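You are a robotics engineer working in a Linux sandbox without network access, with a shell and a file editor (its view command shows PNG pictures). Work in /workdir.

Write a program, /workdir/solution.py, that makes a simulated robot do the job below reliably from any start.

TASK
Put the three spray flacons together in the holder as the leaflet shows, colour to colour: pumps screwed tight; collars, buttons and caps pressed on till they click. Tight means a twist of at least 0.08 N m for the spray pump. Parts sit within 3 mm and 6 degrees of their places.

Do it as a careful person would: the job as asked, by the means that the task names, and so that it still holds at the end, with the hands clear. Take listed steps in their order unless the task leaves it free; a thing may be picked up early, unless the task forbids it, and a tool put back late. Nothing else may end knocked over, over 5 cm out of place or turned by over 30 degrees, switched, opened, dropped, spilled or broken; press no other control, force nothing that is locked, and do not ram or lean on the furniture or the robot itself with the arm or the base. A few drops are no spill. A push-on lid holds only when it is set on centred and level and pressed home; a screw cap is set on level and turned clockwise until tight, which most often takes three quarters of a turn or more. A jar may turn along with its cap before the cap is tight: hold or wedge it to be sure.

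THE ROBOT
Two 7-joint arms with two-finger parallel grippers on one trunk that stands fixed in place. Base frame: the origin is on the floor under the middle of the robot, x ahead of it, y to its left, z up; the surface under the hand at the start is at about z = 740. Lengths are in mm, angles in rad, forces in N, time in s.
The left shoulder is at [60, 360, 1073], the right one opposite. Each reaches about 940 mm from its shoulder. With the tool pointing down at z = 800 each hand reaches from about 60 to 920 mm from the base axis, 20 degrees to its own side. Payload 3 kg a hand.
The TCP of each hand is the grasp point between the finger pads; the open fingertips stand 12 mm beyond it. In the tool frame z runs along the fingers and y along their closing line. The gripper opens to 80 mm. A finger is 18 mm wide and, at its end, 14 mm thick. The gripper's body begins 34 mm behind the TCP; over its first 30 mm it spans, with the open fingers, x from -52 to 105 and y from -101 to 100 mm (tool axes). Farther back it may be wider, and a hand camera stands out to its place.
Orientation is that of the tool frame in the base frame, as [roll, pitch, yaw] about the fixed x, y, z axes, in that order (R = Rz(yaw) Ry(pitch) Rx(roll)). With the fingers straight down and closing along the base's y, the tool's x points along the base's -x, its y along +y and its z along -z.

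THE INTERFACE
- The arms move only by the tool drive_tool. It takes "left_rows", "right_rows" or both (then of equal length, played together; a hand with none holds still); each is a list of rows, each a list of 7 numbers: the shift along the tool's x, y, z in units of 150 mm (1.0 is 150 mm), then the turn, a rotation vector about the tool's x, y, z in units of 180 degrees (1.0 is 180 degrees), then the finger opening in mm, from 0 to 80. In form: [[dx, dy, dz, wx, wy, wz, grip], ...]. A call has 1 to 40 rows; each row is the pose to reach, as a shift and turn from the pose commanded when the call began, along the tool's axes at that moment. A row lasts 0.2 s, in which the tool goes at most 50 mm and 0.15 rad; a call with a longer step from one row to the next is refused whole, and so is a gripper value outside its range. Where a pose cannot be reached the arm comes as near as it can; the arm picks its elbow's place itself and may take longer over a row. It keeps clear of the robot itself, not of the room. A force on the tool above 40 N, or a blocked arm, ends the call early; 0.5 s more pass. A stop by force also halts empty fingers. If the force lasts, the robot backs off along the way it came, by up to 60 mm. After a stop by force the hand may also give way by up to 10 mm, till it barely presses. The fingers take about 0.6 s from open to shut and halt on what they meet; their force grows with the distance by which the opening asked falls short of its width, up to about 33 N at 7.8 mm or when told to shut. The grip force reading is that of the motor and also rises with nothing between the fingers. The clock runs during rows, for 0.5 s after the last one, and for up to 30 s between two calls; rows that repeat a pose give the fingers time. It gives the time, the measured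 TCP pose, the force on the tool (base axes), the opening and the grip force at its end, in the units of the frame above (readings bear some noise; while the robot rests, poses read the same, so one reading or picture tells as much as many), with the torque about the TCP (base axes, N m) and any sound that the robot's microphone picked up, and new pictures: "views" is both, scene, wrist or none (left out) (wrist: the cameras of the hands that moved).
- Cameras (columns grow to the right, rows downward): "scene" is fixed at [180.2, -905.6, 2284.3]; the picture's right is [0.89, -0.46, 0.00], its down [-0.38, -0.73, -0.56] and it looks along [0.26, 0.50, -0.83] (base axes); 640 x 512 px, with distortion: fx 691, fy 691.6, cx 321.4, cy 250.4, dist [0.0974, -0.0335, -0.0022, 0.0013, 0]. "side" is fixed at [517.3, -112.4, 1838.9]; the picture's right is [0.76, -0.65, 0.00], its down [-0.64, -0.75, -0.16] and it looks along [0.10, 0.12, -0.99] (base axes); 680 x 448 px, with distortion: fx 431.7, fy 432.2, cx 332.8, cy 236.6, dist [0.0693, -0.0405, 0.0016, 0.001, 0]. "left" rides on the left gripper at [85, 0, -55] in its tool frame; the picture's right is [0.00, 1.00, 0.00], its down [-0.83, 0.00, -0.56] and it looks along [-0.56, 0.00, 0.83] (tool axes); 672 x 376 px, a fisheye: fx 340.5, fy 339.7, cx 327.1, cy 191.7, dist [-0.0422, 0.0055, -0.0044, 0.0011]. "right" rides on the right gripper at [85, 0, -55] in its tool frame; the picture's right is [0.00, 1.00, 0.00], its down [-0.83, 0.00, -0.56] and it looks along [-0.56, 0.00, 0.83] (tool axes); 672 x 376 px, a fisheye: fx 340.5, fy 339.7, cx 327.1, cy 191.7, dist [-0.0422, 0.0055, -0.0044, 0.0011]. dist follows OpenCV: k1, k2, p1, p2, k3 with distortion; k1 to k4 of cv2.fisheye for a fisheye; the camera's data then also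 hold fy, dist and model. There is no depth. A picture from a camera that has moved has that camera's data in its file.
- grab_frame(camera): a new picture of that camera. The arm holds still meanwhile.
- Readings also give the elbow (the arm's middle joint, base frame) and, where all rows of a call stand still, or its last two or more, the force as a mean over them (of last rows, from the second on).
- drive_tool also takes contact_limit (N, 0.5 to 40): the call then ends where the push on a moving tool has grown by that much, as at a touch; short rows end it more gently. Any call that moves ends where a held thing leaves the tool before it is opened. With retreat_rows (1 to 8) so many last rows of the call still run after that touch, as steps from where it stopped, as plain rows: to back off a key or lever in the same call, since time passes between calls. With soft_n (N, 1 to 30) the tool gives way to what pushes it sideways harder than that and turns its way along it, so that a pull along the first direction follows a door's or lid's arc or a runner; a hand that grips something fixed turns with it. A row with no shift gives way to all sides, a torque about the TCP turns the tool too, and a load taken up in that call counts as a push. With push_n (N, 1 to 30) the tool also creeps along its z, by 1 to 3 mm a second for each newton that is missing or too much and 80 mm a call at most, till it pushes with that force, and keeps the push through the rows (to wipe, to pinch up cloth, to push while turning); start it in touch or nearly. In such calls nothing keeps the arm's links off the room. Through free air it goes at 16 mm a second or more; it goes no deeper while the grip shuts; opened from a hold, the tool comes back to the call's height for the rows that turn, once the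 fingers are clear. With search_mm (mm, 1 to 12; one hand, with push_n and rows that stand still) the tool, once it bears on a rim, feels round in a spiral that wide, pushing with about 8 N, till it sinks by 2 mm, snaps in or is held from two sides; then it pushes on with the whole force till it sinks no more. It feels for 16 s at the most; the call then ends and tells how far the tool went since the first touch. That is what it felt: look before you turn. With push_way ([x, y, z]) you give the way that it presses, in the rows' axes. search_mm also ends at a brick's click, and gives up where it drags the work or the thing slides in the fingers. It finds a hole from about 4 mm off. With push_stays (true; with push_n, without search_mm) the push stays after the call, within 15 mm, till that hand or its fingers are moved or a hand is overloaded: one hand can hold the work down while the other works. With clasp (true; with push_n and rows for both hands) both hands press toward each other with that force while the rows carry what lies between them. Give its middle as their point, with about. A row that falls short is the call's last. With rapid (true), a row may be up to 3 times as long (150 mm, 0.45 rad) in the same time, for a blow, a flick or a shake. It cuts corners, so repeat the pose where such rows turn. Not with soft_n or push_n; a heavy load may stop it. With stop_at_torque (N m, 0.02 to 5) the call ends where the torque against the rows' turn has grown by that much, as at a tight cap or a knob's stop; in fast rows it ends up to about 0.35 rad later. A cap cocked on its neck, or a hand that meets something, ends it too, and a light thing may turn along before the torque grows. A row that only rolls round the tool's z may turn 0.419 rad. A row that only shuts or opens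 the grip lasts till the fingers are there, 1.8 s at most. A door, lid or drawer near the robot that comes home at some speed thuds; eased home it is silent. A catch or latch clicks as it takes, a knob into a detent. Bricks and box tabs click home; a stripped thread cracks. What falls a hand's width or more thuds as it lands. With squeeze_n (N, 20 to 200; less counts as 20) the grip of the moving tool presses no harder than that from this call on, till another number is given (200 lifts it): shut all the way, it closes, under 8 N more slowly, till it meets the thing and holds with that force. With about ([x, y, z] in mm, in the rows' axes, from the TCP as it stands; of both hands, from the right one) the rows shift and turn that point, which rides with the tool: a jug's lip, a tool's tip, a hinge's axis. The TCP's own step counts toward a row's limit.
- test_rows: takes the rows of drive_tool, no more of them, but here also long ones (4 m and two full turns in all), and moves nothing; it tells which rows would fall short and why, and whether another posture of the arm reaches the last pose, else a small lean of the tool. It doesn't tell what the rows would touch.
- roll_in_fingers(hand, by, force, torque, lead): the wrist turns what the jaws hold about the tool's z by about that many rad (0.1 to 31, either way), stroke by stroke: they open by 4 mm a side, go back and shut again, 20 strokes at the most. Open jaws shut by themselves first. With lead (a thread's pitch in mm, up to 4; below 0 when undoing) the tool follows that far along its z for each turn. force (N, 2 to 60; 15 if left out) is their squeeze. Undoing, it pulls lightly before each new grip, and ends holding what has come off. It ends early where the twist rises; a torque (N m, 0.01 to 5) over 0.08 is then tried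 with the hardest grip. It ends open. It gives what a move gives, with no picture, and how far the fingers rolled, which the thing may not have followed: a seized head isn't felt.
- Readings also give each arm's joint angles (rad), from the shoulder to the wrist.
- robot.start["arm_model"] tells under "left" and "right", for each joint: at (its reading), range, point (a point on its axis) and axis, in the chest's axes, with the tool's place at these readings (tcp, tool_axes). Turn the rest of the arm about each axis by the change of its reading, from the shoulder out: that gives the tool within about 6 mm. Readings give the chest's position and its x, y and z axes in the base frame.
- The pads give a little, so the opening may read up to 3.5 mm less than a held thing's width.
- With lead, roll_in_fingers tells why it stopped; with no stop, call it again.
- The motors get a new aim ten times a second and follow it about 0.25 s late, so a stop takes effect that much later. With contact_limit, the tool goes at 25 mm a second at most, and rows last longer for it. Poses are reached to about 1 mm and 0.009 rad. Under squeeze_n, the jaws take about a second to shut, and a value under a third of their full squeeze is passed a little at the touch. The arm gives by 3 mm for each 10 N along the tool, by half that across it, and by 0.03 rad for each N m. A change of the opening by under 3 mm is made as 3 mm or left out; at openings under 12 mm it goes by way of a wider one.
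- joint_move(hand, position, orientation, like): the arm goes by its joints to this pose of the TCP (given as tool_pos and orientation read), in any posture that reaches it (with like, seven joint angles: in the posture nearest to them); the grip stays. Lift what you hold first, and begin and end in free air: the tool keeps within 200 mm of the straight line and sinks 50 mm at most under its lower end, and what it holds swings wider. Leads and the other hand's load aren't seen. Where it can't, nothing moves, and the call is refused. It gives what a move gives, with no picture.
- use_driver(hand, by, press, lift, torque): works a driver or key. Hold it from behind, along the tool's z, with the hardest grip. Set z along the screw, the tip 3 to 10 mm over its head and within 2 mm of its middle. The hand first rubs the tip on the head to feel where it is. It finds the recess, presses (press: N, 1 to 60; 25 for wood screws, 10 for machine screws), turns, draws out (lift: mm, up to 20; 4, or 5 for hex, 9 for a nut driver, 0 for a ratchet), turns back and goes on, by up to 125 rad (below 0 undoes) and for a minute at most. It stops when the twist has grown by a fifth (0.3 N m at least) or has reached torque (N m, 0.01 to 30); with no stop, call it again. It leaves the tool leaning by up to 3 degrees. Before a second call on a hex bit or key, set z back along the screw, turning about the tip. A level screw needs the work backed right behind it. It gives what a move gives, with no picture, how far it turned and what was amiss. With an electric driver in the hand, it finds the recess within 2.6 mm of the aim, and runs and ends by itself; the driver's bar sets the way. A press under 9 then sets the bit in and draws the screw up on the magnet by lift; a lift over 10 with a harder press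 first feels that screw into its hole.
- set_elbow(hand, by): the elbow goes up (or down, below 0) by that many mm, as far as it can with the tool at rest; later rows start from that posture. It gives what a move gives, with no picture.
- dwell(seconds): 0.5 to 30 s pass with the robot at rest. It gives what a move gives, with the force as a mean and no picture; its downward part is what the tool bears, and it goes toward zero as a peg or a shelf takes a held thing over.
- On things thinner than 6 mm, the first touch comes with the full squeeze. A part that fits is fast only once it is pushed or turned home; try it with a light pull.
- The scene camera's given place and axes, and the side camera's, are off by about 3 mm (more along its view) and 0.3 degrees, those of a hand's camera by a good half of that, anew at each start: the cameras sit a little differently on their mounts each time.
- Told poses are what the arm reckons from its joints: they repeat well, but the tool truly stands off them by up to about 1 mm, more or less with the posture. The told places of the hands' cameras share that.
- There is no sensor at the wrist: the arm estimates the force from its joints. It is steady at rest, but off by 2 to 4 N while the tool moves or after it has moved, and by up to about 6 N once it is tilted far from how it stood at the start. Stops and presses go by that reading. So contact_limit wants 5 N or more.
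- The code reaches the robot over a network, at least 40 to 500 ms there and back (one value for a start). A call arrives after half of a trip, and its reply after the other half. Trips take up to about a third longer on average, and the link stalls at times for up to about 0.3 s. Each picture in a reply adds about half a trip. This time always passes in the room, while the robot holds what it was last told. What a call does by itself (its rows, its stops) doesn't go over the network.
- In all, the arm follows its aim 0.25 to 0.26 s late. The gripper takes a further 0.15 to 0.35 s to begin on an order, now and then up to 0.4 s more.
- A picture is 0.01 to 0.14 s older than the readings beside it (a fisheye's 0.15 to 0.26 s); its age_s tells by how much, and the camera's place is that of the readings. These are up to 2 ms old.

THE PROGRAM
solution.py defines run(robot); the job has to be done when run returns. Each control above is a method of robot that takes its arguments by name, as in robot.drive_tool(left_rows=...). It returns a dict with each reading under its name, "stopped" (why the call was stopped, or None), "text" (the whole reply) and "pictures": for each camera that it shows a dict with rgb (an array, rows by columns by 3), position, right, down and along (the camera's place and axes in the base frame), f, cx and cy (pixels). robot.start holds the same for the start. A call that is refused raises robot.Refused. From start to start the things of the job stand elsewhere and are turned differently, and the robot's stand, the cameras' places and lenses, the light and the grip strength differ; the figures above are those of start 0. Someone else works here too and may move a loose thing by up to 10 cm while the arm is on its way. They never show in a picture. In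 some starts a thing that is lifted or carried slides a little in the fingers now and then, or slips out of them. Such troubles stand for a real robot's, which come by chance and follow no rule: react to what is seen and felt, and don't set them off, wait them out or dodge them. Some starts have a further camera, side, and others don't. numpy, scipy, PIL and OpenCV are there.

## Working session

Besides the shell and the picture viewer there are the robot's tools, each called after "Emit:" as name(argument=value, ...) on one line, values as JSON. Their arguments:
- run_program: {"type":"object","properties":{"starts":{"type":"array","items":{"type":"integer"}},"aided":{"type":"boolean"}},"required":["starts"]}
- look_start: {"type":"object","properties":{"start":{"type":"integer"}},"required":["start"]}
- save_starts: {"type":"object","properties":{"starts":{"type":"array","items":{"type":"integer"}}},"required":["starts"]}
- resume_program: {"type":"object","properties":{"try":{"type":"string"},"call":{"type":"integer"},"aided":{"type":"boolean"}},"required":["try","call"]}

Start 0 reads:
time: 0.0
left_tool_pos: [655.2, 228.7, 1046.1]
left_orientation: [-3.141, 0.0, -3.141]
left_wrist_force: [0.0, 0.0, 0.0]
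left_moment: [0.0, 0.0, 0.0]
left_grip_width: 80.0
left_gripper_force: 0.0
left_joint angles: [0.127, 0.206, 0.096, 1.868, -0.023, 1.07, 0.232]
left_elbow: [203.1, 334.1, 1365.0]
right_tool_pos: [528.5, -352.9, 1089.0]
right_orientation: [-3.14, -0.004, -3.14]
right_wrist_force: [0.0, 0.0, 0.0]
right_moment: [0.0, 0.0, 0.0]
right_grip_width: 80.0
right_gripper_force: 0.0
right_joint angles: [0.007, -0.248, 0.007, 2.297, 0.0, 1.098, 0.012]
right_elbow: [62.0, -358.9, 1400.0]
chest position: [0.2, -0.0, 1073.1]
chest axes: [[1.0, 0.0, 0.0], [0.0, 1.0, 0.0], [0.0, 0.0, 1.0]]
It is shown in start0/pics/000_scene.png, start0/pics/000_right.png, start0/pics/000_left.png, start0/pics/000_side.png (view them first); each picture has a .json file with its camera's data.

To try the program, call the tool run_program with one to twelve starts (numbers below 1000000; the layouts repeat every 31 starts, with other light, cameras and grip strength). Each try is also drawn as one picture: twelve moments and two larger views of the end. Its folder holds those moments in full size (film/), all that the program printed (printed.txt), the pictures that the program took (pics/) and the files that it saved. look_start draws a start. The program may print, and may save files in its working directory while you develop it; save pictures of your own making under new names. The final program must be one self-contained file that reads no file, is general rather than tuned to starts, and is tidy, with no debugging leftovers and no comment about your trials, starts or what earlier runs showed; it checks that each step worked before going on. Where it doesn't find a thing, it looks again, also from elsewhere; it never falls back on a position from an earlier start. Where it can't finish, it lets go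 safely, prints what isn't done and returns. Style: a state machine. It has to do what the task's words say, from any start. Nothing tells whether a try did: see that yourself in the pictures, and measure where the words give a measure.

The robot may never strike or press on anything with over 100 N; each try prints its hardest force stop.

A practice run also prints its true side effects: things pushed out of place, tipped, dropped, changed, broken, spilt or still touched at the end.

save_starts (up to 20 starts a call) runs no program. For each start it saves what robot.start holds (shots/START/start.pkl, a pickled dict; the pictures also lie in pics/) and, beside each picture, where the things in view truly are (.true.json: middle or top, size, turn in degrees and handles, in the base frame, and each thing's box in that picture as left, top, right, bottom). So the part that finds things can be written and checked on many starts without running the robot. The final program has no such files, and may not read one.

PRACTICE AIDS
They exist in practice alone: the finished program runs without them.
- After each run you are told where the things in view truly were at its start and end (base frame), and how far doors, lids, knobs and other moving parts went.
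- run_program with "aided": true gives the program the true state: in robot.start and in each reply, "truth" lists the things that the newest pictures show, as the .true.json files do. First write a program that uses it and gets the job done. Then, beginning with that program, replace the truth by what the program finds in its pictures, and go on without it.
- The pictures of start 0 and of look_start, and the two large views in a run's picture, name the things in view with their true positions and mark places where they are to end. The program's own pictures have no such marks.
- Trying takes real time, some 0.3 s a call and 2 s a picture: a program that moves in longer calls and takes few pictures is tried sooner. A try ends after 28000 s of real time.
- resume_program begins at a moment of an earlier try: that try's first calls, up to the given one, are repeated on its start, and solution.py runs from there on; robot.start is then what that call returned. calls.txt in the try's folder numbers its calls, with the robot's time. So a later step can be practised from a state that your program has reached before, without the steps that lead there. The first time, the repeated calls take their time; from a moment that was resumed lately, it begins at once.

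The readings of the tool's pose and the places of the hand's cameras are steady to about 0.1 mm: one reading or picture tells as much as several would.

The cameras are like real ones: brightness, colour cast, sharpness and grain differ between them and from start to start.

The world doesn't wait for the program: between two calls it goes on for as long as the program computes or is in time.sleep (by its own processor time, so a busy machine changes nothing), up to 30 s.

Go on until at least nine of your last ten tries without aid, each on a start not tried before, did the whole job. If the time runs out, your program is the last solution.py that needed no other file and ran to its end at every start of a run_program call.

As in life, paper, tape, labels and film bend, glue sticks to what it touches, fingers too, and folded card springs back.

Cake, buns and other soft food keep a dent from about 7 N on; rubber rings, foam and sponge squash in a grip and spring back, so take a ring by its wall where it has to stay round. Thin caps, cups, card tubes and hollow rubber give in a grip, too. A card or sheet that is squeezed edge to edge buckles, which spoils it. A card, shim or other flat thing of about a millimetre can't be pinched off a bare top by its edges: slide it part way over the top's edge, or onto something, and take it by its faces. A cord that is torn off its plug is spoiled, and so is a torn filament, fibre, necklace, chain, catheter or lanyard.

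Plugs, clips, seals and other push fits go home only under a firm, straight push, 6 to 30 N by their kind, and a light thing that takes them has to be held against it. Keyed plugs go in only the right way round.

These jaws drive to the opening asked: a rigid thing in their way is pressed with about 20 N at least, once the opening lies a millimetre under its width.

```bash
cd /workdir; ls -laR . | head -50; cat start0/pics/*.json; nproc; free -g
```

```text
.:
total 16
drwxr-xr-x  4 agent agent 4096 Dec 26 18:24 .
drwxr-xr-x 22 root  root  4096 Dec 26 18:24 ..
drwxr-xr-x  2 agent agent 4096 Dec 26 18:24 pics
drwxr-xr-x  3 agent agent 4096 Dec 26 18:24 start0

./pics:
total 8
drwxr-xr-x 2 agent agent 4096 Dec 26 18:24 .
drwxr-xr-x 4 agent agent 4096 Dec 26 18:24 ..

./start0:
total 12
drwxr-xr-x 3 agent agent 4096 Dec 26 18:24 .
drwxr-xr-x 4 agent agent 4096 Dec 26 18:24 ..
drwxr-xr-x 2 agent agent 4096 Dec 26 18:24 pics

./start0/pics:
total 1596
drwxr-xr-x 2 agent agent   4096 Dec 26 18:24 .
drwxr-xr-x 3 agent agent   4096 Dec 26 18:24 ..
-rw-r--r-- 1 agent agent    271 Jan  1  1970 000_left.json
-rw-r--r-- 1 agent agent 358154 Jan  1  1970 000_left.png
-rw-r--r-- 1 agent agent    271 Jan  1  1970 000_right.json
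-rw-r--r-- 1 agent agent 339950 Jan  1  1970 000_right.png
-rw-r--r-- 1 agent agent    275 Jan  1  1970 000_scene.json
-rw-r--r-- 1 agent agent 480117 Jan  1  1970 000_scene.png
-rw-r--r-- 1 agent agent    273 Jan  1  1970 000_side.json
-rw-r--r-- 1 agent agent 424754 Jan  1  1970 000_side.png
{"position": [568.4, 227.9, 1101.0], "right": [-0.0012, 1.0, -0.0013], "down": [0.8287, 0.0018, 0.5597], "along": [0.5597, -0.0004, -0.8287], "f": 340.5, "cx": 327.1, "cy": 191.7, "fy": 339.7, "dist": [-0.0422, 0.0055, -0.0044, 0.0011], "model": "fisheye", "age_s": 0.18}{"position": [444.0, -353.0, 1143.6], "right": [-0.0035, 1.0, -0.0026], "down": [0.8305, 0.0044, 0.557], "along": [0.557, -0.0002, -0.8305], "f": 340.5, "cx": 327.1, "cy": 191.7, "fy": 339.7, "dist": [-0.0422, 0.0055, -0.0044, 0.0011], "model": "fisheye", "age_s": 0.196}{"position": [180.2, -905.6, 2284.3], "right": [0.8856, -0.4645, 0.0], "down": [-0.3841, -0.7322, -0.5624], "along": [0.2612, 0.498, -0.8269], "f": 691.0, "cx": 321.4, "cy": 250.4, "fy": 691.6, "dist": [0.0974, -0.0335, -0.0022, 0.0013, 0], "model": "radial", "age_s": 0.036}{"position": [517.3, -112.4, 1838.9], "right": [0.7583, -0.6519, 0.0], "down": [-0.6439, -0.749, -0.1561], "along": [0.1018, 0.1184, -0.9877], "f": 431.7, "cx": 332.8, "cy": 236.6, "fy": 432.2, "dist": [0.0693, -0.0405, 0.0016, 0.001, 0], "model": "radial", "age_s": 0.041}2
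               total        used        free      shared  buff/cache   available
Mem:               3           0           3           0           0           3
Swap:              0           0           0
```

View /workdir/start0/pics/000_scene.png

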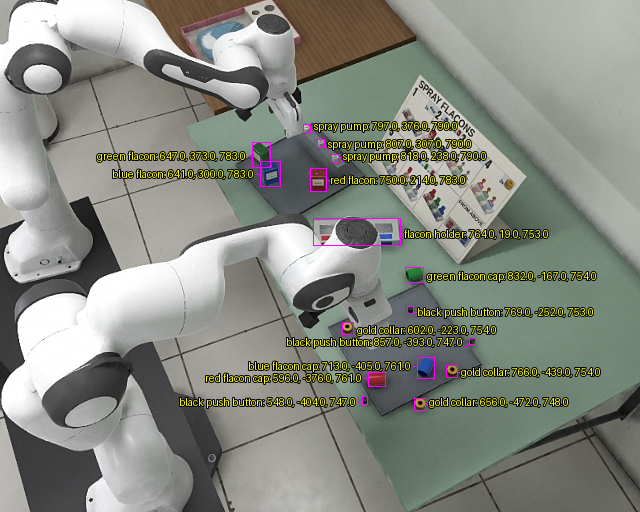

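View /workdir/start0/pics/000_right.png

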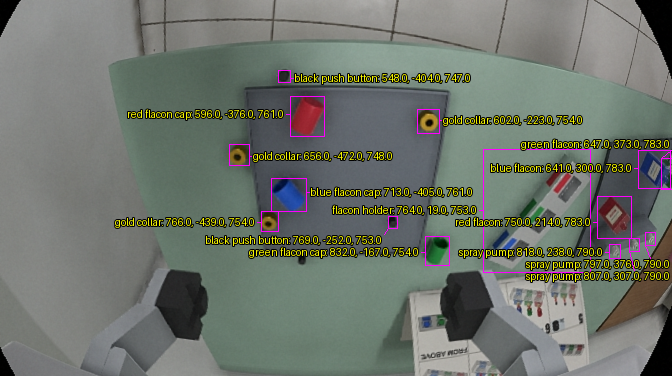

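View /workdir/start0/pics/000_left.png

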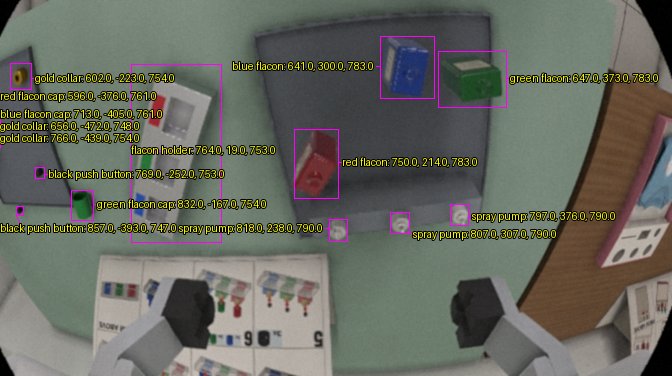

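View /workdir/start0/pics/000_side.png

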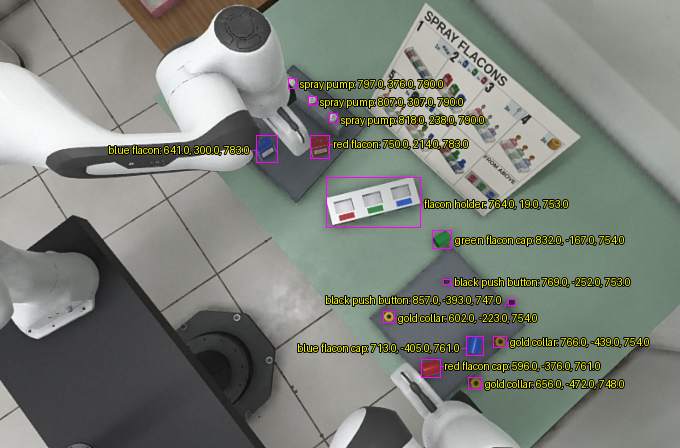

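Emit:
save_starts(starts=[0,1,2,3,4,5,6,7,8,9,10,11,12,13,14,15,16,17,18,19])

```text
shots/0: start.pkl, pics/000_scene.true.json, pics/000_right.true.json, pics/000_left.true.json, pics/000_side.true.json
shots/1: start.pkl, pics/000_scene.true.json, pics/000_right.true.json, pics/000_left.true.json, pics/000_side.true.json
shots/2: start.pkl, pics/000_scene.true.json, pics/000_right.true.json, pics/000_left.true.json, pics/000_side.true.json
shots/3: start.pkl, pics/000_scene.true.json, pics/000_right.true.json, pics/000_left.true.json, pics/000_side.true.json
shots/4: start.pkl, pics/000_scene.true.json, pics/000_right.true.json, pics/000_left.true.json, pics/000_side.true.json
shots/5: start.pkl, pics/000_scene.true.json, pics/000_right.true.json, pics/000_left.true.json, pics/000_side.true.json
shots/6: start.pkl, pics/000_scene.true.json, pics/000_right.true.json, pics/000_left.true.json, pics/000_side.true.json
shots/7: start.pkl, pics/000_scene.true.json, pics/000_right.true.json, pics/000_left.true.json, pics/000_side.true.json
shots/8: start.pkl, pics/000_scene.true.json, pics/000_right.true.json, pics/000_left.true.json, pics/000_side.true.json
shots/9: start.pkl, pics/000_scene.true.json, pics/000_right.true.json, pics/000_left.true.json, pics/000_side.true.json
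shots/10: start.pkl, pics/000_scene.true.json, pics/000_right.true.json, pics/000_left.true.json, pics/000_side.true.json
shots/11: start.pkl, pics/000_scene.true.json, pics/000_right.true.json, pics/000_left.true.json, pics/000_side.true.json
shots/12: start.pkl, pics/000_scene.true.json, pics/000_right.true.json, pics/000_left.true.json, pics/000_side.true.json
shots/13: start.pkl, pics/000_scene.true.json, pics/000_right.true.json, pics/000_left.true.json, pics/000_side.true.json
shots/14: start.pkl, pics/000_scene.true.json, pics/000_right.true.json, pics/000_left.true.json, pics/000_side.true.json
shots/15: start.pkl, pics/000_scene.true.json, pics/000_right.true.json, pics/000_left.true.json, pics/000_side.true.json
shots/16: start.pkl, pics/000_scene.true.json, pics/000_right.true.json, pics/000_left.true.json, pics/000_side.true.json
shots/17: start.pkl, pics/000_scene.true.json, pics/000_right.true.json, pics/000_left.true.json, pics/000_side.true.json
shots/18: start.pkl, pics/000_scene.true.json, pics/000_right.true.json, pics/000_left.true.json, pics/000_side.true.json
shots/19: start.pkl, pics/000_scene.true.json, pics/000_right.true.json, pics/000_left.true.json, pics/000_side.true.json
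```

```bash
cd /workdir; ls -R shots | head -40; cat shots/0/pics/*scene*.true.json; python3 -c "
import pickle
d=pickle.load(open('shots/0/start.pkl','rb'))
for k,v in d.items():
    if k!='pictures': print(k, repr(v)[:3000])
for k,v in d['pictures'].items(): print(k, {a:(b if a!='rgb' else b.shape) for a,b in v.items()})
"; python3 -c "import cv2,scipy,numpy,sys;print(cv2.__version__,scipy.__version__,numpy.__version__,sys.version)"; pip list 2>/dev/null
```

```text
shots:
0
1
10
11
12
13
14
15
16
17
18
19
2
3
4
5
6
7
8
9

shots/0:
pics
start.pkl

shots/0/pics:
000_left.json
000_left.png
000_left.true.json
000_right.json
000_right.png
000_right.true.json
000_scene.json
000_scene.png
000_scene.true.json
000_side.json
000_side.png
000_side.true.json

{"time_s": 0.0, "things": [{"name": "flacon holder", "centre": [764.0, 19.0, 753.0], "size": [230.0, 72.0, 26.0], "yaw": -26.0, "tilt": 0, "foot_top_z": [740.0, 766.0], "box": [313, 218, 400, 245]}, {"name": "red flacon", "centre": [750.0, 214.0, 783.0], "size": [46.0, 30.0, 75.0], "yaw": 152.0, "tilt": 0, "foot_top_z": [746.0, 821.0], "box": [310, 168, 326, 191]}, {"name": "green flacon", "centre": [647.0, 373.0, 783.0], "size": [46.0, 30.0, 75.0], "yaw": -76.0, "tilt": 0, "foot_top_z": [746.0, 821.0], "box": [252, 142, 270, 167]}, {"name": "blue flacon", "centre": [641.0, 300.0, 783.0], "size": [46.0, 30.0, 75.0], "yaw": -6.0, "tilt": 0, "foot_top_z": [746.0, 821.0], "box": [260, 161, 280, 186]}, {"name": "spray pump", "centre": [797.0, 376.0, 790.0], "size": [20.0, 20.0, 78.0], "yaw": -82.0, "tilt": 0, "foot_top_z": [751.0, 829.0], "box": [303, 124, 310, 132]}, {"name": "gold collar", "centre": [656.0, -472.0, 748.0], "size": [24.0, 24.0, 16.0], "yaw": -138.0, "tilt": 0, "foot_top_z": [740.0, 756.0], "box": [414, 398, 425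, 410]}, {"name": "black push button", "centre": [548.0, -404.0, 747.0], "size": [13.0, 13.0, 14.0], "yaw": -11.0, "tilt": 0, "foot_top_z": [740.0, 753.0], "box": [362, 396, 367, 404]}, {"name": "red flacon cap", "centre": [596.0, -376.0, 761.0], "size": [30.0, 30.0, 38.0], "yaw": 108.0, "tilt": 90, "foot_top_z": [746.0, 776.0], "box": [368, 372, 385, 386]}, {"name": "spray pump", "centre": [807.0, 307.0, 790.0], "size": [20.0, 20.0, 78.0], "yaw": -82.0, "tilt": 0, "foot_top_z": [751.0, 829.0], "box": [317, 139, 324, 147]}, {"name": "gold collar", "centre": [602.0, -223.0, 754.0], "size": [24.0, 24.0, 16.0], "yaw": -21.0, "tilt": 0, "foot_top_z": [746.0, 762.0], "box": [342, 322, 353, 334]}, {"name": "black push button", "centre": [769.0, -252.0, 753.0], "size": [13.0, 13.0, 14.0], "yaw": 80.0, "tilt": 0, "foot_top_z": [746.0, 759.0], "box": [407, 306, 413, 313]}, {"name": "green flacon cap", "centre": [832.0, -167.0, 754.0], "size": [30.0, 30.0, 38.0], "yaw": 81.0, "tilt": 90, "foot_top_z": [733.0, 776.0], "box": [405, 267, 423, 282]}, {"name": "spray pump", "centre": [818.0, 238.0, 790.0], "size": [20.0, 20.0, 78.0], "yaw": -82.0, "tilt": 0, "foot_top_z": [751.0, 829.0], "box": [331, 154, 339, 162]}, {"name": "gold collar", "centre": [766.0, -439.0, 754.0], "size": [24.0, 24.0, 16.0], "yaw": -34.0, "tilt": 0, "foot_top_z": [746.0, 762.0], "box": [446, 365, 457, 377]}, {"name": "black push button", "centre": [857.0, -393.0, 747.0], "size": [13.0, 13.0, 14.0], "yaw": -23.0, "tilt": 0, "foot_top_z": [740.0, 753.0], "box": [469, 338, 475, 344]}, {"name": "blue flacon cap", "centre": [713.0, -405.0, 761.0], "size": [30.0, 30.0, 38.0], "yaw": 55.0, "tilt": 90, "foot_top_z": [746.0, 776.0], "box": [417, 357, 434, 378]}]}stopped None
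text 'time: 0.0\nleft_tool_pos: [655.2, 228.7, 1046.1]\nleft_orientation: [-3.141, 0.0, -3.141]\nleft_wrist_force: [0.0, 0.0, 0.0]\nleft_moment: [0.0, 0.0, 0.0]\nleft_grip_width: 80.0\nleft_gripper_force: 0.0\nleft_joint angles: [0.127, 0.206, 0.096, 1.868, -0.023, 1.07, 0.232]\nleft_elbow: [203.1, 334.1, 1365.0]\nright_tool_pos: [528.5, -352.9, 1089.0]\nright_orientation: [-3.14, -0.004, -3.14]\nright_wrist_force: [0.0, 0.0, 0.0]\nright_moment: [0.0, 0.0, 0.0]\nright_grip_width: 80.0\nright_gripper_force: 0.0\nright_joint angles: [0.007, -0.248, 0.007, 2.297, 0.0, 1.098, 0.012]\nright_elbow: [62.0, -358.9, 1400.0]\nchest position: [0.2, -0.0, 1073.1]\nchest axes: [[1.0, 0.0, 0.0], [0.0, 1.0, 0.0], [0.0, 0.0, 1.0]]'
time 0.0
left_tool_pos [655.2, 228.7, 1046.1]
left_orientation [-3.141, 0.0, -3.141]
left_wrist_force [0.0, 0.0, 0.0]
left_moment [0.0, 0.0, 0.0]
left_grip_width 80.0
left_gripper_force 0.0
left_joint angles [0.127, 0.206, 0.096, 1.868, -0.023, 1.07, 0.232]
left_elbow [203.1, 334.1, 1365.0]
right_tool_pos [528.5, -352.9, 1089.0]
right_orientation [-3.14, -0.004, -3.14]
right_wrist_force [0.0, 0.0, 0.0]
right_moment [0.0, 0.0, 0.0]
right_grip_width 80.0
right_gripper_force 0.0
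right_joint angles [0.007, -0.248, 0.007, 2.297, 0.0, 1.098, 0.012]
right_elbow [62.0, -358.9, 1400.0]
chest position [0.2, -0.0, 1073.1]
chest axes [[1.0, 0.0, 0.0], [0.0, 1.0, 0.0], [0.0, 0.0, 1.0]]
arm_model {'left': {'at': [0.12671, 0.20665, 0.09652, 1.86663, -0.02217, 1.07006, 0.2323], 'range': [[-2.86234, 2.86234], [-1.72788, 1.72788], [-2.86234, 2.86234], [0.10472, 3.03687], [-2.86234, 2.86234], [-0.57596, 3.12414], [-3.64774, 2.07694]], 'point': [[60.0, 360.0, 0.0], [60.0, 360.0, 0.0], [124.3, 351.8, 309.3], [203.0, 333.7, 292.4], [569.7, 249.0, 180.2], [569.7, 249.0, 180.2], [655.3, 228.7, 73.1]], 'axis': [[0.0, 0.0, -1.0], [0.1264, 0.992, 0.0], [-0.2035, 0.0259, -0.9787], [0.2195, 0.9754, -0.0198], [-0.8533, 0.2018, 0.4807], [0.2299, 0.9732, -0.0004], [0.0008, 0.0002, 1.0]], 'slides': [False, False, False, False, False, False, False], 'tcp': [655.2, 228.7, -26.9], 'tool_axes': [[-1.0, -0.0003, 0.0008], [-0.0003, 1.0, -0.0002], [-0.0008, -0.0002, -1.0]]}, 'right': {'at': [0.00768, -0.24819, 0.00785, 2.2965, 0.00052, 1.09729, 0.01257], 'range': [[-2.86234, 2.86234], [-1.72788, 1.72788], [-2.86234, 2.86234], [0.10472, 3.03687], [-2.86234, 2.86234], [-0.57596, 3.12414], [-3.64774, 2.07694]], 'point': [[60.0, -360.0, 0.0], [60.0, -360.0, 0.0], [-17.6, -360.6, 306.3], [62.3, -359.3, 326.6], [441.3, -353.8, 223.4], [441.3, -353.8, 223.4], [528.8, -352.6, 116.1]], 'axis': [[0.0, 0.0, 1.0], [-0.0076, 1.0, 0.0], [-0.2457, -0.0019, 0.9693], [-0.0152, 0.9999, -0.0019], [0.8881, 0.0126, -0.4595], [-0.0149, 0.9999, -0.0014], [-0.0039, -0.0014, -1.0]], 'slides': [False, False, False, False, False, False, False], 'tcp': [528.4, -352.8, 16.1], 'tool_axes': [[-1.0, -0.0023, 0.0039], [-0.0023, 1.0, -0.0014], [-0.0039, -0.0014, -1.0]]}}
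scene {'position': array([ 180.2, -905.6, 2284.3]), 'right': array([ 0.8856, -0.4645,  0.    ]), 'down': array([-0.3841, -0.7322, -0.5624]), 'along': array([ 0.2612,  0.498 , -0.8269]), 'f': 691.0, 'cx': 321.4, 'cy': 250.4, 'fy': 691.6, 'dist': array([ 0.0974, -0.0335, -0.0022,  0.0013,  0.    ]), 'model': 'radial', 'age_s': 0.036, 'rgb': (512, 640, 3)}
right {'position': array([ 444. , -353. , 1143.6]), 'right': array([-0.0035,  1.    , -0.0026]), 'down': array([0.8305, 0.0044, 0.557 ]), 'along': array([ 5.570e-01, -2.000e-04, -8.305e-01]), 'f': 340.5, 'cx': 327.1, 'cy': 191.7, 'fy': 339.7, 'dist': array([-0.0422,  0.0055, -0.0044,  0.0011]), 'model': 'fisheye', 'age_s': 0.196, 'rgb': (376, 672, 3)}
left {'position': array([ 568.4,  227.9, 1101. ]), 'right': array([-0.0012,  1.    , -0.0013]), 'down': array([0.8287, 0.0018, 0.5597]), 'along': array([ 5.597e-01, -4.000e-04, -8.287e-01]), 'f': 340.5, 'cx': 327.1, 'cy': 191.7, 'fy': 339.7, 'dist': array([-0.0422,  0.0055, -0.0044,  0.0011]), 'model': 'fisheye', 'age_s': 0.18, 'rgb': (376, 672, 3)}
side {'position': array([ 517.3, -112.4, 1838.9]), 'right': array([ 0.7583, -0.6519,  0.    ]), 'down': array([-0.6439, -0.749 , -0.1561]), 'along': array([ 0.1018,  0.1184, -0.9877]), 'f': 431.7, 'cx': 332.8, 'cy': 236.6, 'fy': 432.2, 'dist': array([ 0.0693, -0.0405,  0.0016,  0.001 ,  0.    ]), 'model': 'radial', 'age_s': 0.041, 'rgb': (448, 680, 3)}
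4.12.0 1.16.1 2.3.5 3.13.15 (main, Aug  5 2026, 12:25:43) [GCC 15.3.0]
```

Emit:
save_starts(starts=[20,21,22,23,24,25,26,27,28,29,30,31,32,33,62])

```text
shots/20: start.pkl, pics/000_scene.true.json, pics/000_right.true.json, pics/000_left.true.json, pics/000_side.true.json
shots/21: start.pkl, pics/000_scene.true.json, pics/000_right.true.json, pics/000_left.true.json, pics/000_side.true.json
shots/22: start.pkl, pics/000_scene.true.json, pics/000_right.true.json, pics/000_left.true.json, pics/000_side.true.json
shots/23: start.pkl, pics/000_scene.true.json, pics/000_right.true.json, pics/000_left.true.json, pics/000_side.true.json
shots/24: start.pkl, pics/000_scene.true.json, pics/000_right.true.json, pics/000_left.true.json, pics/000_side.true.json
shots/25: start.pkl, pics/000_scene.true.json, pics/000_right.true.json, pics/000_left.true.json, pics/000_side.true.json
shots/26: start.pkl, pics/000_scene.true.json, pics/000_right.true.json, pics/000_left.true.json, pics/000_side.true.json
shots/27: start.pkl, pics/000_scene.true.json, pics/000_right.true.json, pics/000_left.true.json, pics/000_side.true.json
shots/28: start.pkl, pics/000_scene.true.json, pics/000_right.true.json, pics/000_left.true.json, pics/000_side.true.json
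shots/29: start.pkl, pics/000_scene.true.json, pics/000_right.true.json, pics/000_left.true.json, pics/000_side.true.json
shots/30: start.pkl, pics/000_scene.true.json, pics/000_right.true.json, pics/000_left.true.json, pics/000_side.true.json
shots/31: start.pkl, pics/000_scene.true.json, pics/000_right.true.json, pics/000_left.true.json, pics/000_side.true.json
shots/32: start.pkl, pics/000_scene.true.json, pics/000_right.true.json, pics/000_left.true.json, pics/000_side.true.json
shots/33: start.pkl, pics/000_scene.true.json, pics/000_right.true.json, pics/000_left.true.json, pics/000_side.true.json
shots/62: start.pkl, pics/000_scene.true.json, pics/000_right.true.json, pics/000_left.true.json, pics/000_side.true.json
```

```bash
cd /workdir; mkdir -p tmp; cat > tmp/dump.py <<'E'
import json,glob,sys,pickle
for s in sys.argv[1:]:
    th={}
    for f in glob.glob(f'shots/{s}/pics/*.true.json'):
        for t in json.load(open(f))['things']:
            th[(t['name'],tuple(t['centre']))]=t
    d=pickle.load(open(f'shots/{s}/start.pkl','rb'))
    print('==',s,list(d['pictures']),d['left_tool_pos'],d['right_tool_pos'],d['chest position'])
    for k in sorted(th):
        t=th[k]; print('  ',t['name'],[int(x) for x in t['centre']],[int(x) for x in t['size']],t['yaw'],t['tilt'],t['foot_top_z'],{a:b for a,b in t.items() if a not in('name','centre','size','yaw','tilt','foot_top_z','box')} or '')
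E
python3 tmp/dump.py 1 2 3 4 5 6
python3 -c "
import cv2,numpy as np
ims=[cv2.imread(f'shots/{s}/pics/000_scene.png') for s in range(6)]
ims=[cv2.resize(i,(640,512)) for i in ims]
cv2.imwrite('tmp/m.png',np.vstack([np.hstack(ims[:3]),np.hstack(ims[3:])]))
i=cv2.imread('shots/0/pics/000_side.png')[0:230,370:600]
cv2.imwrite('tmp/leaf.png',cv2.resize(i,None,fx=5,fy=5,interpolation=cv2.INTER_CUBIC))
"
```

```text
== 1 ['scene', 'right', 'left', 'side'] [507.2, 241.6, 1033.9] [499.9, -210.5, 1028.9] [0.0, 0.1, 1073.0]
   black push button [585, -116, 753] [13, 13, 14] -78.0 0 [746.0, 759.0] 
   black push button [720, -159, 753] [13, 13, 14] 11.0 0 [746.0, 759.0] 
   black push button [828, -42, 747] [13, 13, 14] 68.0 0 [740.0, 753.0] 
   blue flacon [645, 405, 783] [46, 30, 75] -165.0 0 [746.0, 821.0] 
   blue flacon cap [697, -312, 761] [30, 30, 38] 40.0 90 [746.0, 776.0] 
   flacon holder [701, 140, 753] [230, 72, 26] -135.0 0 [740.0, 766.0] 
   gold collar [714, -234, 754] [24, 24, 16] -141.0 0 [746.0, 762.0] 
   gold collar [804, -117, 754] [24, 24, 16] -118.0 0 [746.0, 762.0] 
   gold collar [837, -297, 754] [24, 24, 16] -104.0 0 [746.0, 762.0] 
   green flacon [729, 553, 783] [46, 30, 75] 134.0 0 [746.0, 821.0] 
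   green flacon cap [689, -102, 761] [30, 30, 38] -3.0 90 [746.0, 776.0] 
   red flacon [608, 508, 783] [46, 30, 75] -165.0 0 [746.0, 821.0] 
   red flacon cap [811, -230, 761] [30, 30, 38] -176.0 90 [746.0, 776.0] 
   spray pump [781, 403, 790] [20, 20, 78] -96.0 0 [751.0, 829.0] 
   spray pump [788, 472, 790] [20, 20, 78] -96.0 0 [751.0, 829.0] 
   spray pump [795, 542, 790] [20, 20, 78] -96.0 0 [751.0, 829.0] 
== 2 ['scene', 'right', 'left', 'side'] [629.4, 239.4, 1092.7] [592.9, -280.6, 1069.8] [0.0, 0.0, 1072.9]
   black push button [648, -168, 753] [13, 13, 14] 6.0 0 [746.0, 759.0] 
   black push button [724, -243, 753] [13, 13, 14] -136.0 0 [746.0, 759.0] 
   black push button [826, -387, 753] [13, 13, 14] 123.0 0 [746.0, 759.0] 
   blue flacon [559, 228, 777] [46, 30, 75] -38.0 0 [740.0, 815.0] 
   blue flacon cap [719, -139, 754] [30, 30, 38] 75.0 90 [736.0, 773.0] 
   flacon holder [764, 50, 753] [230, 72, 26] 113.0 0 [740.0, 766.0] 
   gold collar [551, -316, 748] [24, 24, 16] 167.0 0 [740.0, 756.0] 
   gold collar [595, -224, 754] [24, 24, 16] 95.0 0 [746.0, 762.0] 
   gold collar [686, -241, 754] [24, 24, 16] -26.0 0 [746.0, 762.0] 
   green flacon [688, 421, 783] [46, 30, 75] -62.0 0 [746.0, 821.0] 
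   green flacon cap [584, -449, 755] [30, 30, 38] -126.0 90 [740.0, 770.0] 
   red flacon [753, 417, 783] [46, 30, 75] 153.0 0 [746.0, 821.0] 
   red flacon cap [806, -311, 761] [30, 30, 38] 146.0 90 [746.0, 776.0] 
   spray pump [800, 271, 790] [20, 20, 78] -98.0 0 [751.0, 829.0] 
   spray pump [809, 340, 790] [20, 20, 78] -98.0 0 [751.0, 829.0] 
   spray pump [819, 410, 790] [20, 20, 78] -98.0 0 [751.0, 829.0] 
== 3 ['scene', 'right', 'left', 'side'] [608.2, 209.6, 1040.5] [580.6, -225.6, 1035.8] [-0.0, -0.0, 1073.2]
   black push button [697, -473, 747] [13, 13, 14] -35.0 90 [739.0, 754.0] 
   black push button [746, -347, 753] [13, 13, 14] 165.0 0 [746.0, 759.0] 
   black push button [782, -469, 747] [13, 13, 14] 169.0 0 [740.0, 753.0] 
   blue flacon [771, 306, 783] [46, 30, 75] 16.0 0 [746.0, 821.0] 
   blue flacon cap [824, -274, 761] [30, 30, 38] -99.0 90 [746.0, 776.0] 
   flacon holder [775, 11, 753] [230, 72, 26] 94.0 0 [740.0, 766.0] 
   gold collar [773, -179, 748] [24, 24, 16] 17.0 0 [740.0, 756.0] 
   gold collar [811, -326, 754] [24, 24, 16] -146.0 0 [746.0, 762.0] 
   gold collar [908, -176, 748] [24, 24, 16] 154.0 0 [740.0, 756.0] 
   green flacon [770, 410, 783] [46, 30, 75] 3.0 0 [746.0, 821.0] 
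   green flacon cap [642, -395, 761] [30, 30, 38] 154.0 90 [746.0, 776.0] 
   red flacon [698, 337, 783] [46, 30, 75] -176.0 0 [746.0, 821.0] 
   red flacon cap [798, -408, 761] [30, 30, 38] 98.0 90 [746.0, 776.0] 
   spray pump [853, 239, 790] [20, 20, 78] -93.0 0 [751.0, 829.0] 
   spray pump [857, 309, 790] [20, 20, 78] -93.0 0 [751.0, 829.0] 
   spray pump [861, 378, 790] [20, 20, 78] -93.0 0 [751.0, 829.0] 
== 4 ['scene', 'right', 'left', 'side'] [571.6, 239.2, 1060.7] [494.6, -296.1, 1028.7] [0.0, -0.2, 1072.9]
   black push button [689, -474, 747] [13, 13, 14] 114.0 0 [740.0, 753.0] 
   black push button [788, -328, 753] [13, 13, 14] -104.0 0 [746.0, 759.0] 
   black push button [903, -206, 747] [13, 13, 14] -89.0 0 [740.0, 753.0] 
   blue flacon [783, 345, 783] [46, 30, 75] 108.0 0 [746.0, 821.0] 
   blue flacon cap [763, -251, 761] [30, 30, 38] -79.0 90 [746.0, 776.0] 
   flacon holder [772, -24, 753] [230, 72, 26] -96.0 0 [740.0, 766.0] 
   gold collar [601, -288, 748] [24, 24, 16] -126.0 0 [740.0, 756.0] 
   gold collar [632, -371, 754] [24, 24, 16] -24.0 0 [746.0, 762.0] 
   gold collar [754, -433, 754] [24, 24, 16] -164.0 0 [746.0, 762.0] 
   green flacon [709, 369, 783] [46, 30, 75] -155.0 0 [746.0, 821.0] 
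   green flacon cap [677, -226, 761] [30, 30, 38] 33.0 90 [746.0, 776.0] 
   red flacon [771, 249, 783] [46, 30, 75] -43.0 0 [746.0, 821.0] 
   red flacon cap [847, -423, 761] [30, 30, 38] 119.0 90 [746.0, 776.0] 
   spray pump [856, 348, 790] [20, 20, 78] -88.0 0 [751.0, 829.0] 
   spray pump [858, 278, 790] [20, 20, 78] -88.0 0 [751.0, 829.0] 
   spray pump [860, 208, 790] [20, 20, 78] -88.0 0 [751.0, 829.0] 
== 5 ['scene', 'right', 'left', 'side'] [516.5, 347.8, 1026.6] [604.1, -104.4, 1022.3] [0.3, -0.0, 1073.0]
   black push button [601, -45, 747] [13, 13, 14] 162.0 0 [740.0, 753.0] 
   black push button [827, -112, 753] [13, 13, 14] -115.0 0 [746.0, 759.0] 
   black push button [841, -163, 753] [13, 13, 14] 60.0 0 [746.0, 759.0] 
   blue flacon [624, 527, 783] [46, 30, 75] 13.0 0 [746.0, 821.0] 
   blue flacon cap [782, -56, 761] [30, 30, 38] -155.0 90 [743.0, 780.0] 
   flacon holder [741, 145, 753] [230, 72, 26] -135.0 0 [740.0, 766.0] 
   gold collar [547, -253, 748] [24, 24, 16] -57.0 0 [740.0, 756.0] 
   gold collar [548, -195, 748] [24, 24, 16] -140.0 0 [740.0, 756.0] 
   gold collar [760, -118, 754] [24, 24, 16] 46.0 0 [746.0, 762.0] 
   green flacon [628, 427, 783] [46, 30, 75] -62.0 0 [746.0, 821.0] 
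   green flacon cap [738, -178, 761] [30, 30, 38] -73.0 90 [744.0, 778.0] 
   red flacon [746, 457, 783] [46, 30, 75] -12.0 0 [746.0, 821.0] 
   red flacon cap [549, -45, 755] [30, 30, 38] -93.0 90 [740.0, 770.0] 
   spray pump [786, 414, 790] [20, 20, 78] -102.0 0 [751.0, 829.0] 
   spray pump [802, 482, 790] [20, 20, 78] -102.0 0 [751.0, 829.0] 
   spray pump [817, 550, 790] [20, 20, 78] -102.0 0 [751.0, 829.0] 
== 6 ['scene', 'right', 'left', 'side'] [580.5, 217.5, 1014.2] [537.0, -301.3, 1013.1] [0.1, 0.0, 1073.0]
   black push button [800, -472, 747] [13, 13, 14] 82.0 0 [740.0, 753.0] 
   black push button [836, -171, 746] [13, 13, 14] 172.0 90 [738.0, 754.0] 
   black push button [855, -218, 747] [13, 13, 14] -71.0 0 [740.0, 753.0] 
   blue flacon [657, 185, 783] [46, 30, 75] -44.0 0 [746.0, 821.0] 
   blue flacon cap [731, -266, 761] [30, 30, 38] 120.0 90 [746.0, 776.0] 
   flacon holder [712, -11, 753] [230, 72, 26] 142.0 0 [740.0, 766.0] 
   gold collar [544, -268, 748] [24, 24, 16] 142.0 0 [740.0, 756.0] 
   gold collar [641, -437, 754] [24, 24, 16] -69.0 0 [746.0, 762.0] 
   gold collar [734, -418, 754] [24, 24, 16] 25.0 0 [746.0, 762.0] 
   green flacon [621, 340, 783] [46, 30, 75] 126.0 0 [746.0, 821.0] 
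   green flacon cap [589, -332, 761] [30, 30, 38] -71.0 90 [746.0, 776.0] 
   red flacon [740, 317, 783] [46, 30, 75] 96.0 0 [746.0, 821.0] 
   red flacon cap [810, -331, 761] [30, 30, 38] -167.0 90 [746.0, 776.0] 
   spray pump [802, 329, 790] [20, 20, 78] -89.0 0 [751.0, 829.0] 
   spray pump [803, 259, 790] [20, 20, 78] -89.0 0 [751.0, 829.0] 
   spray pump [804, 189, 790] [20, 20, 78] -89.0 0 [751.0, 829.0] 
```

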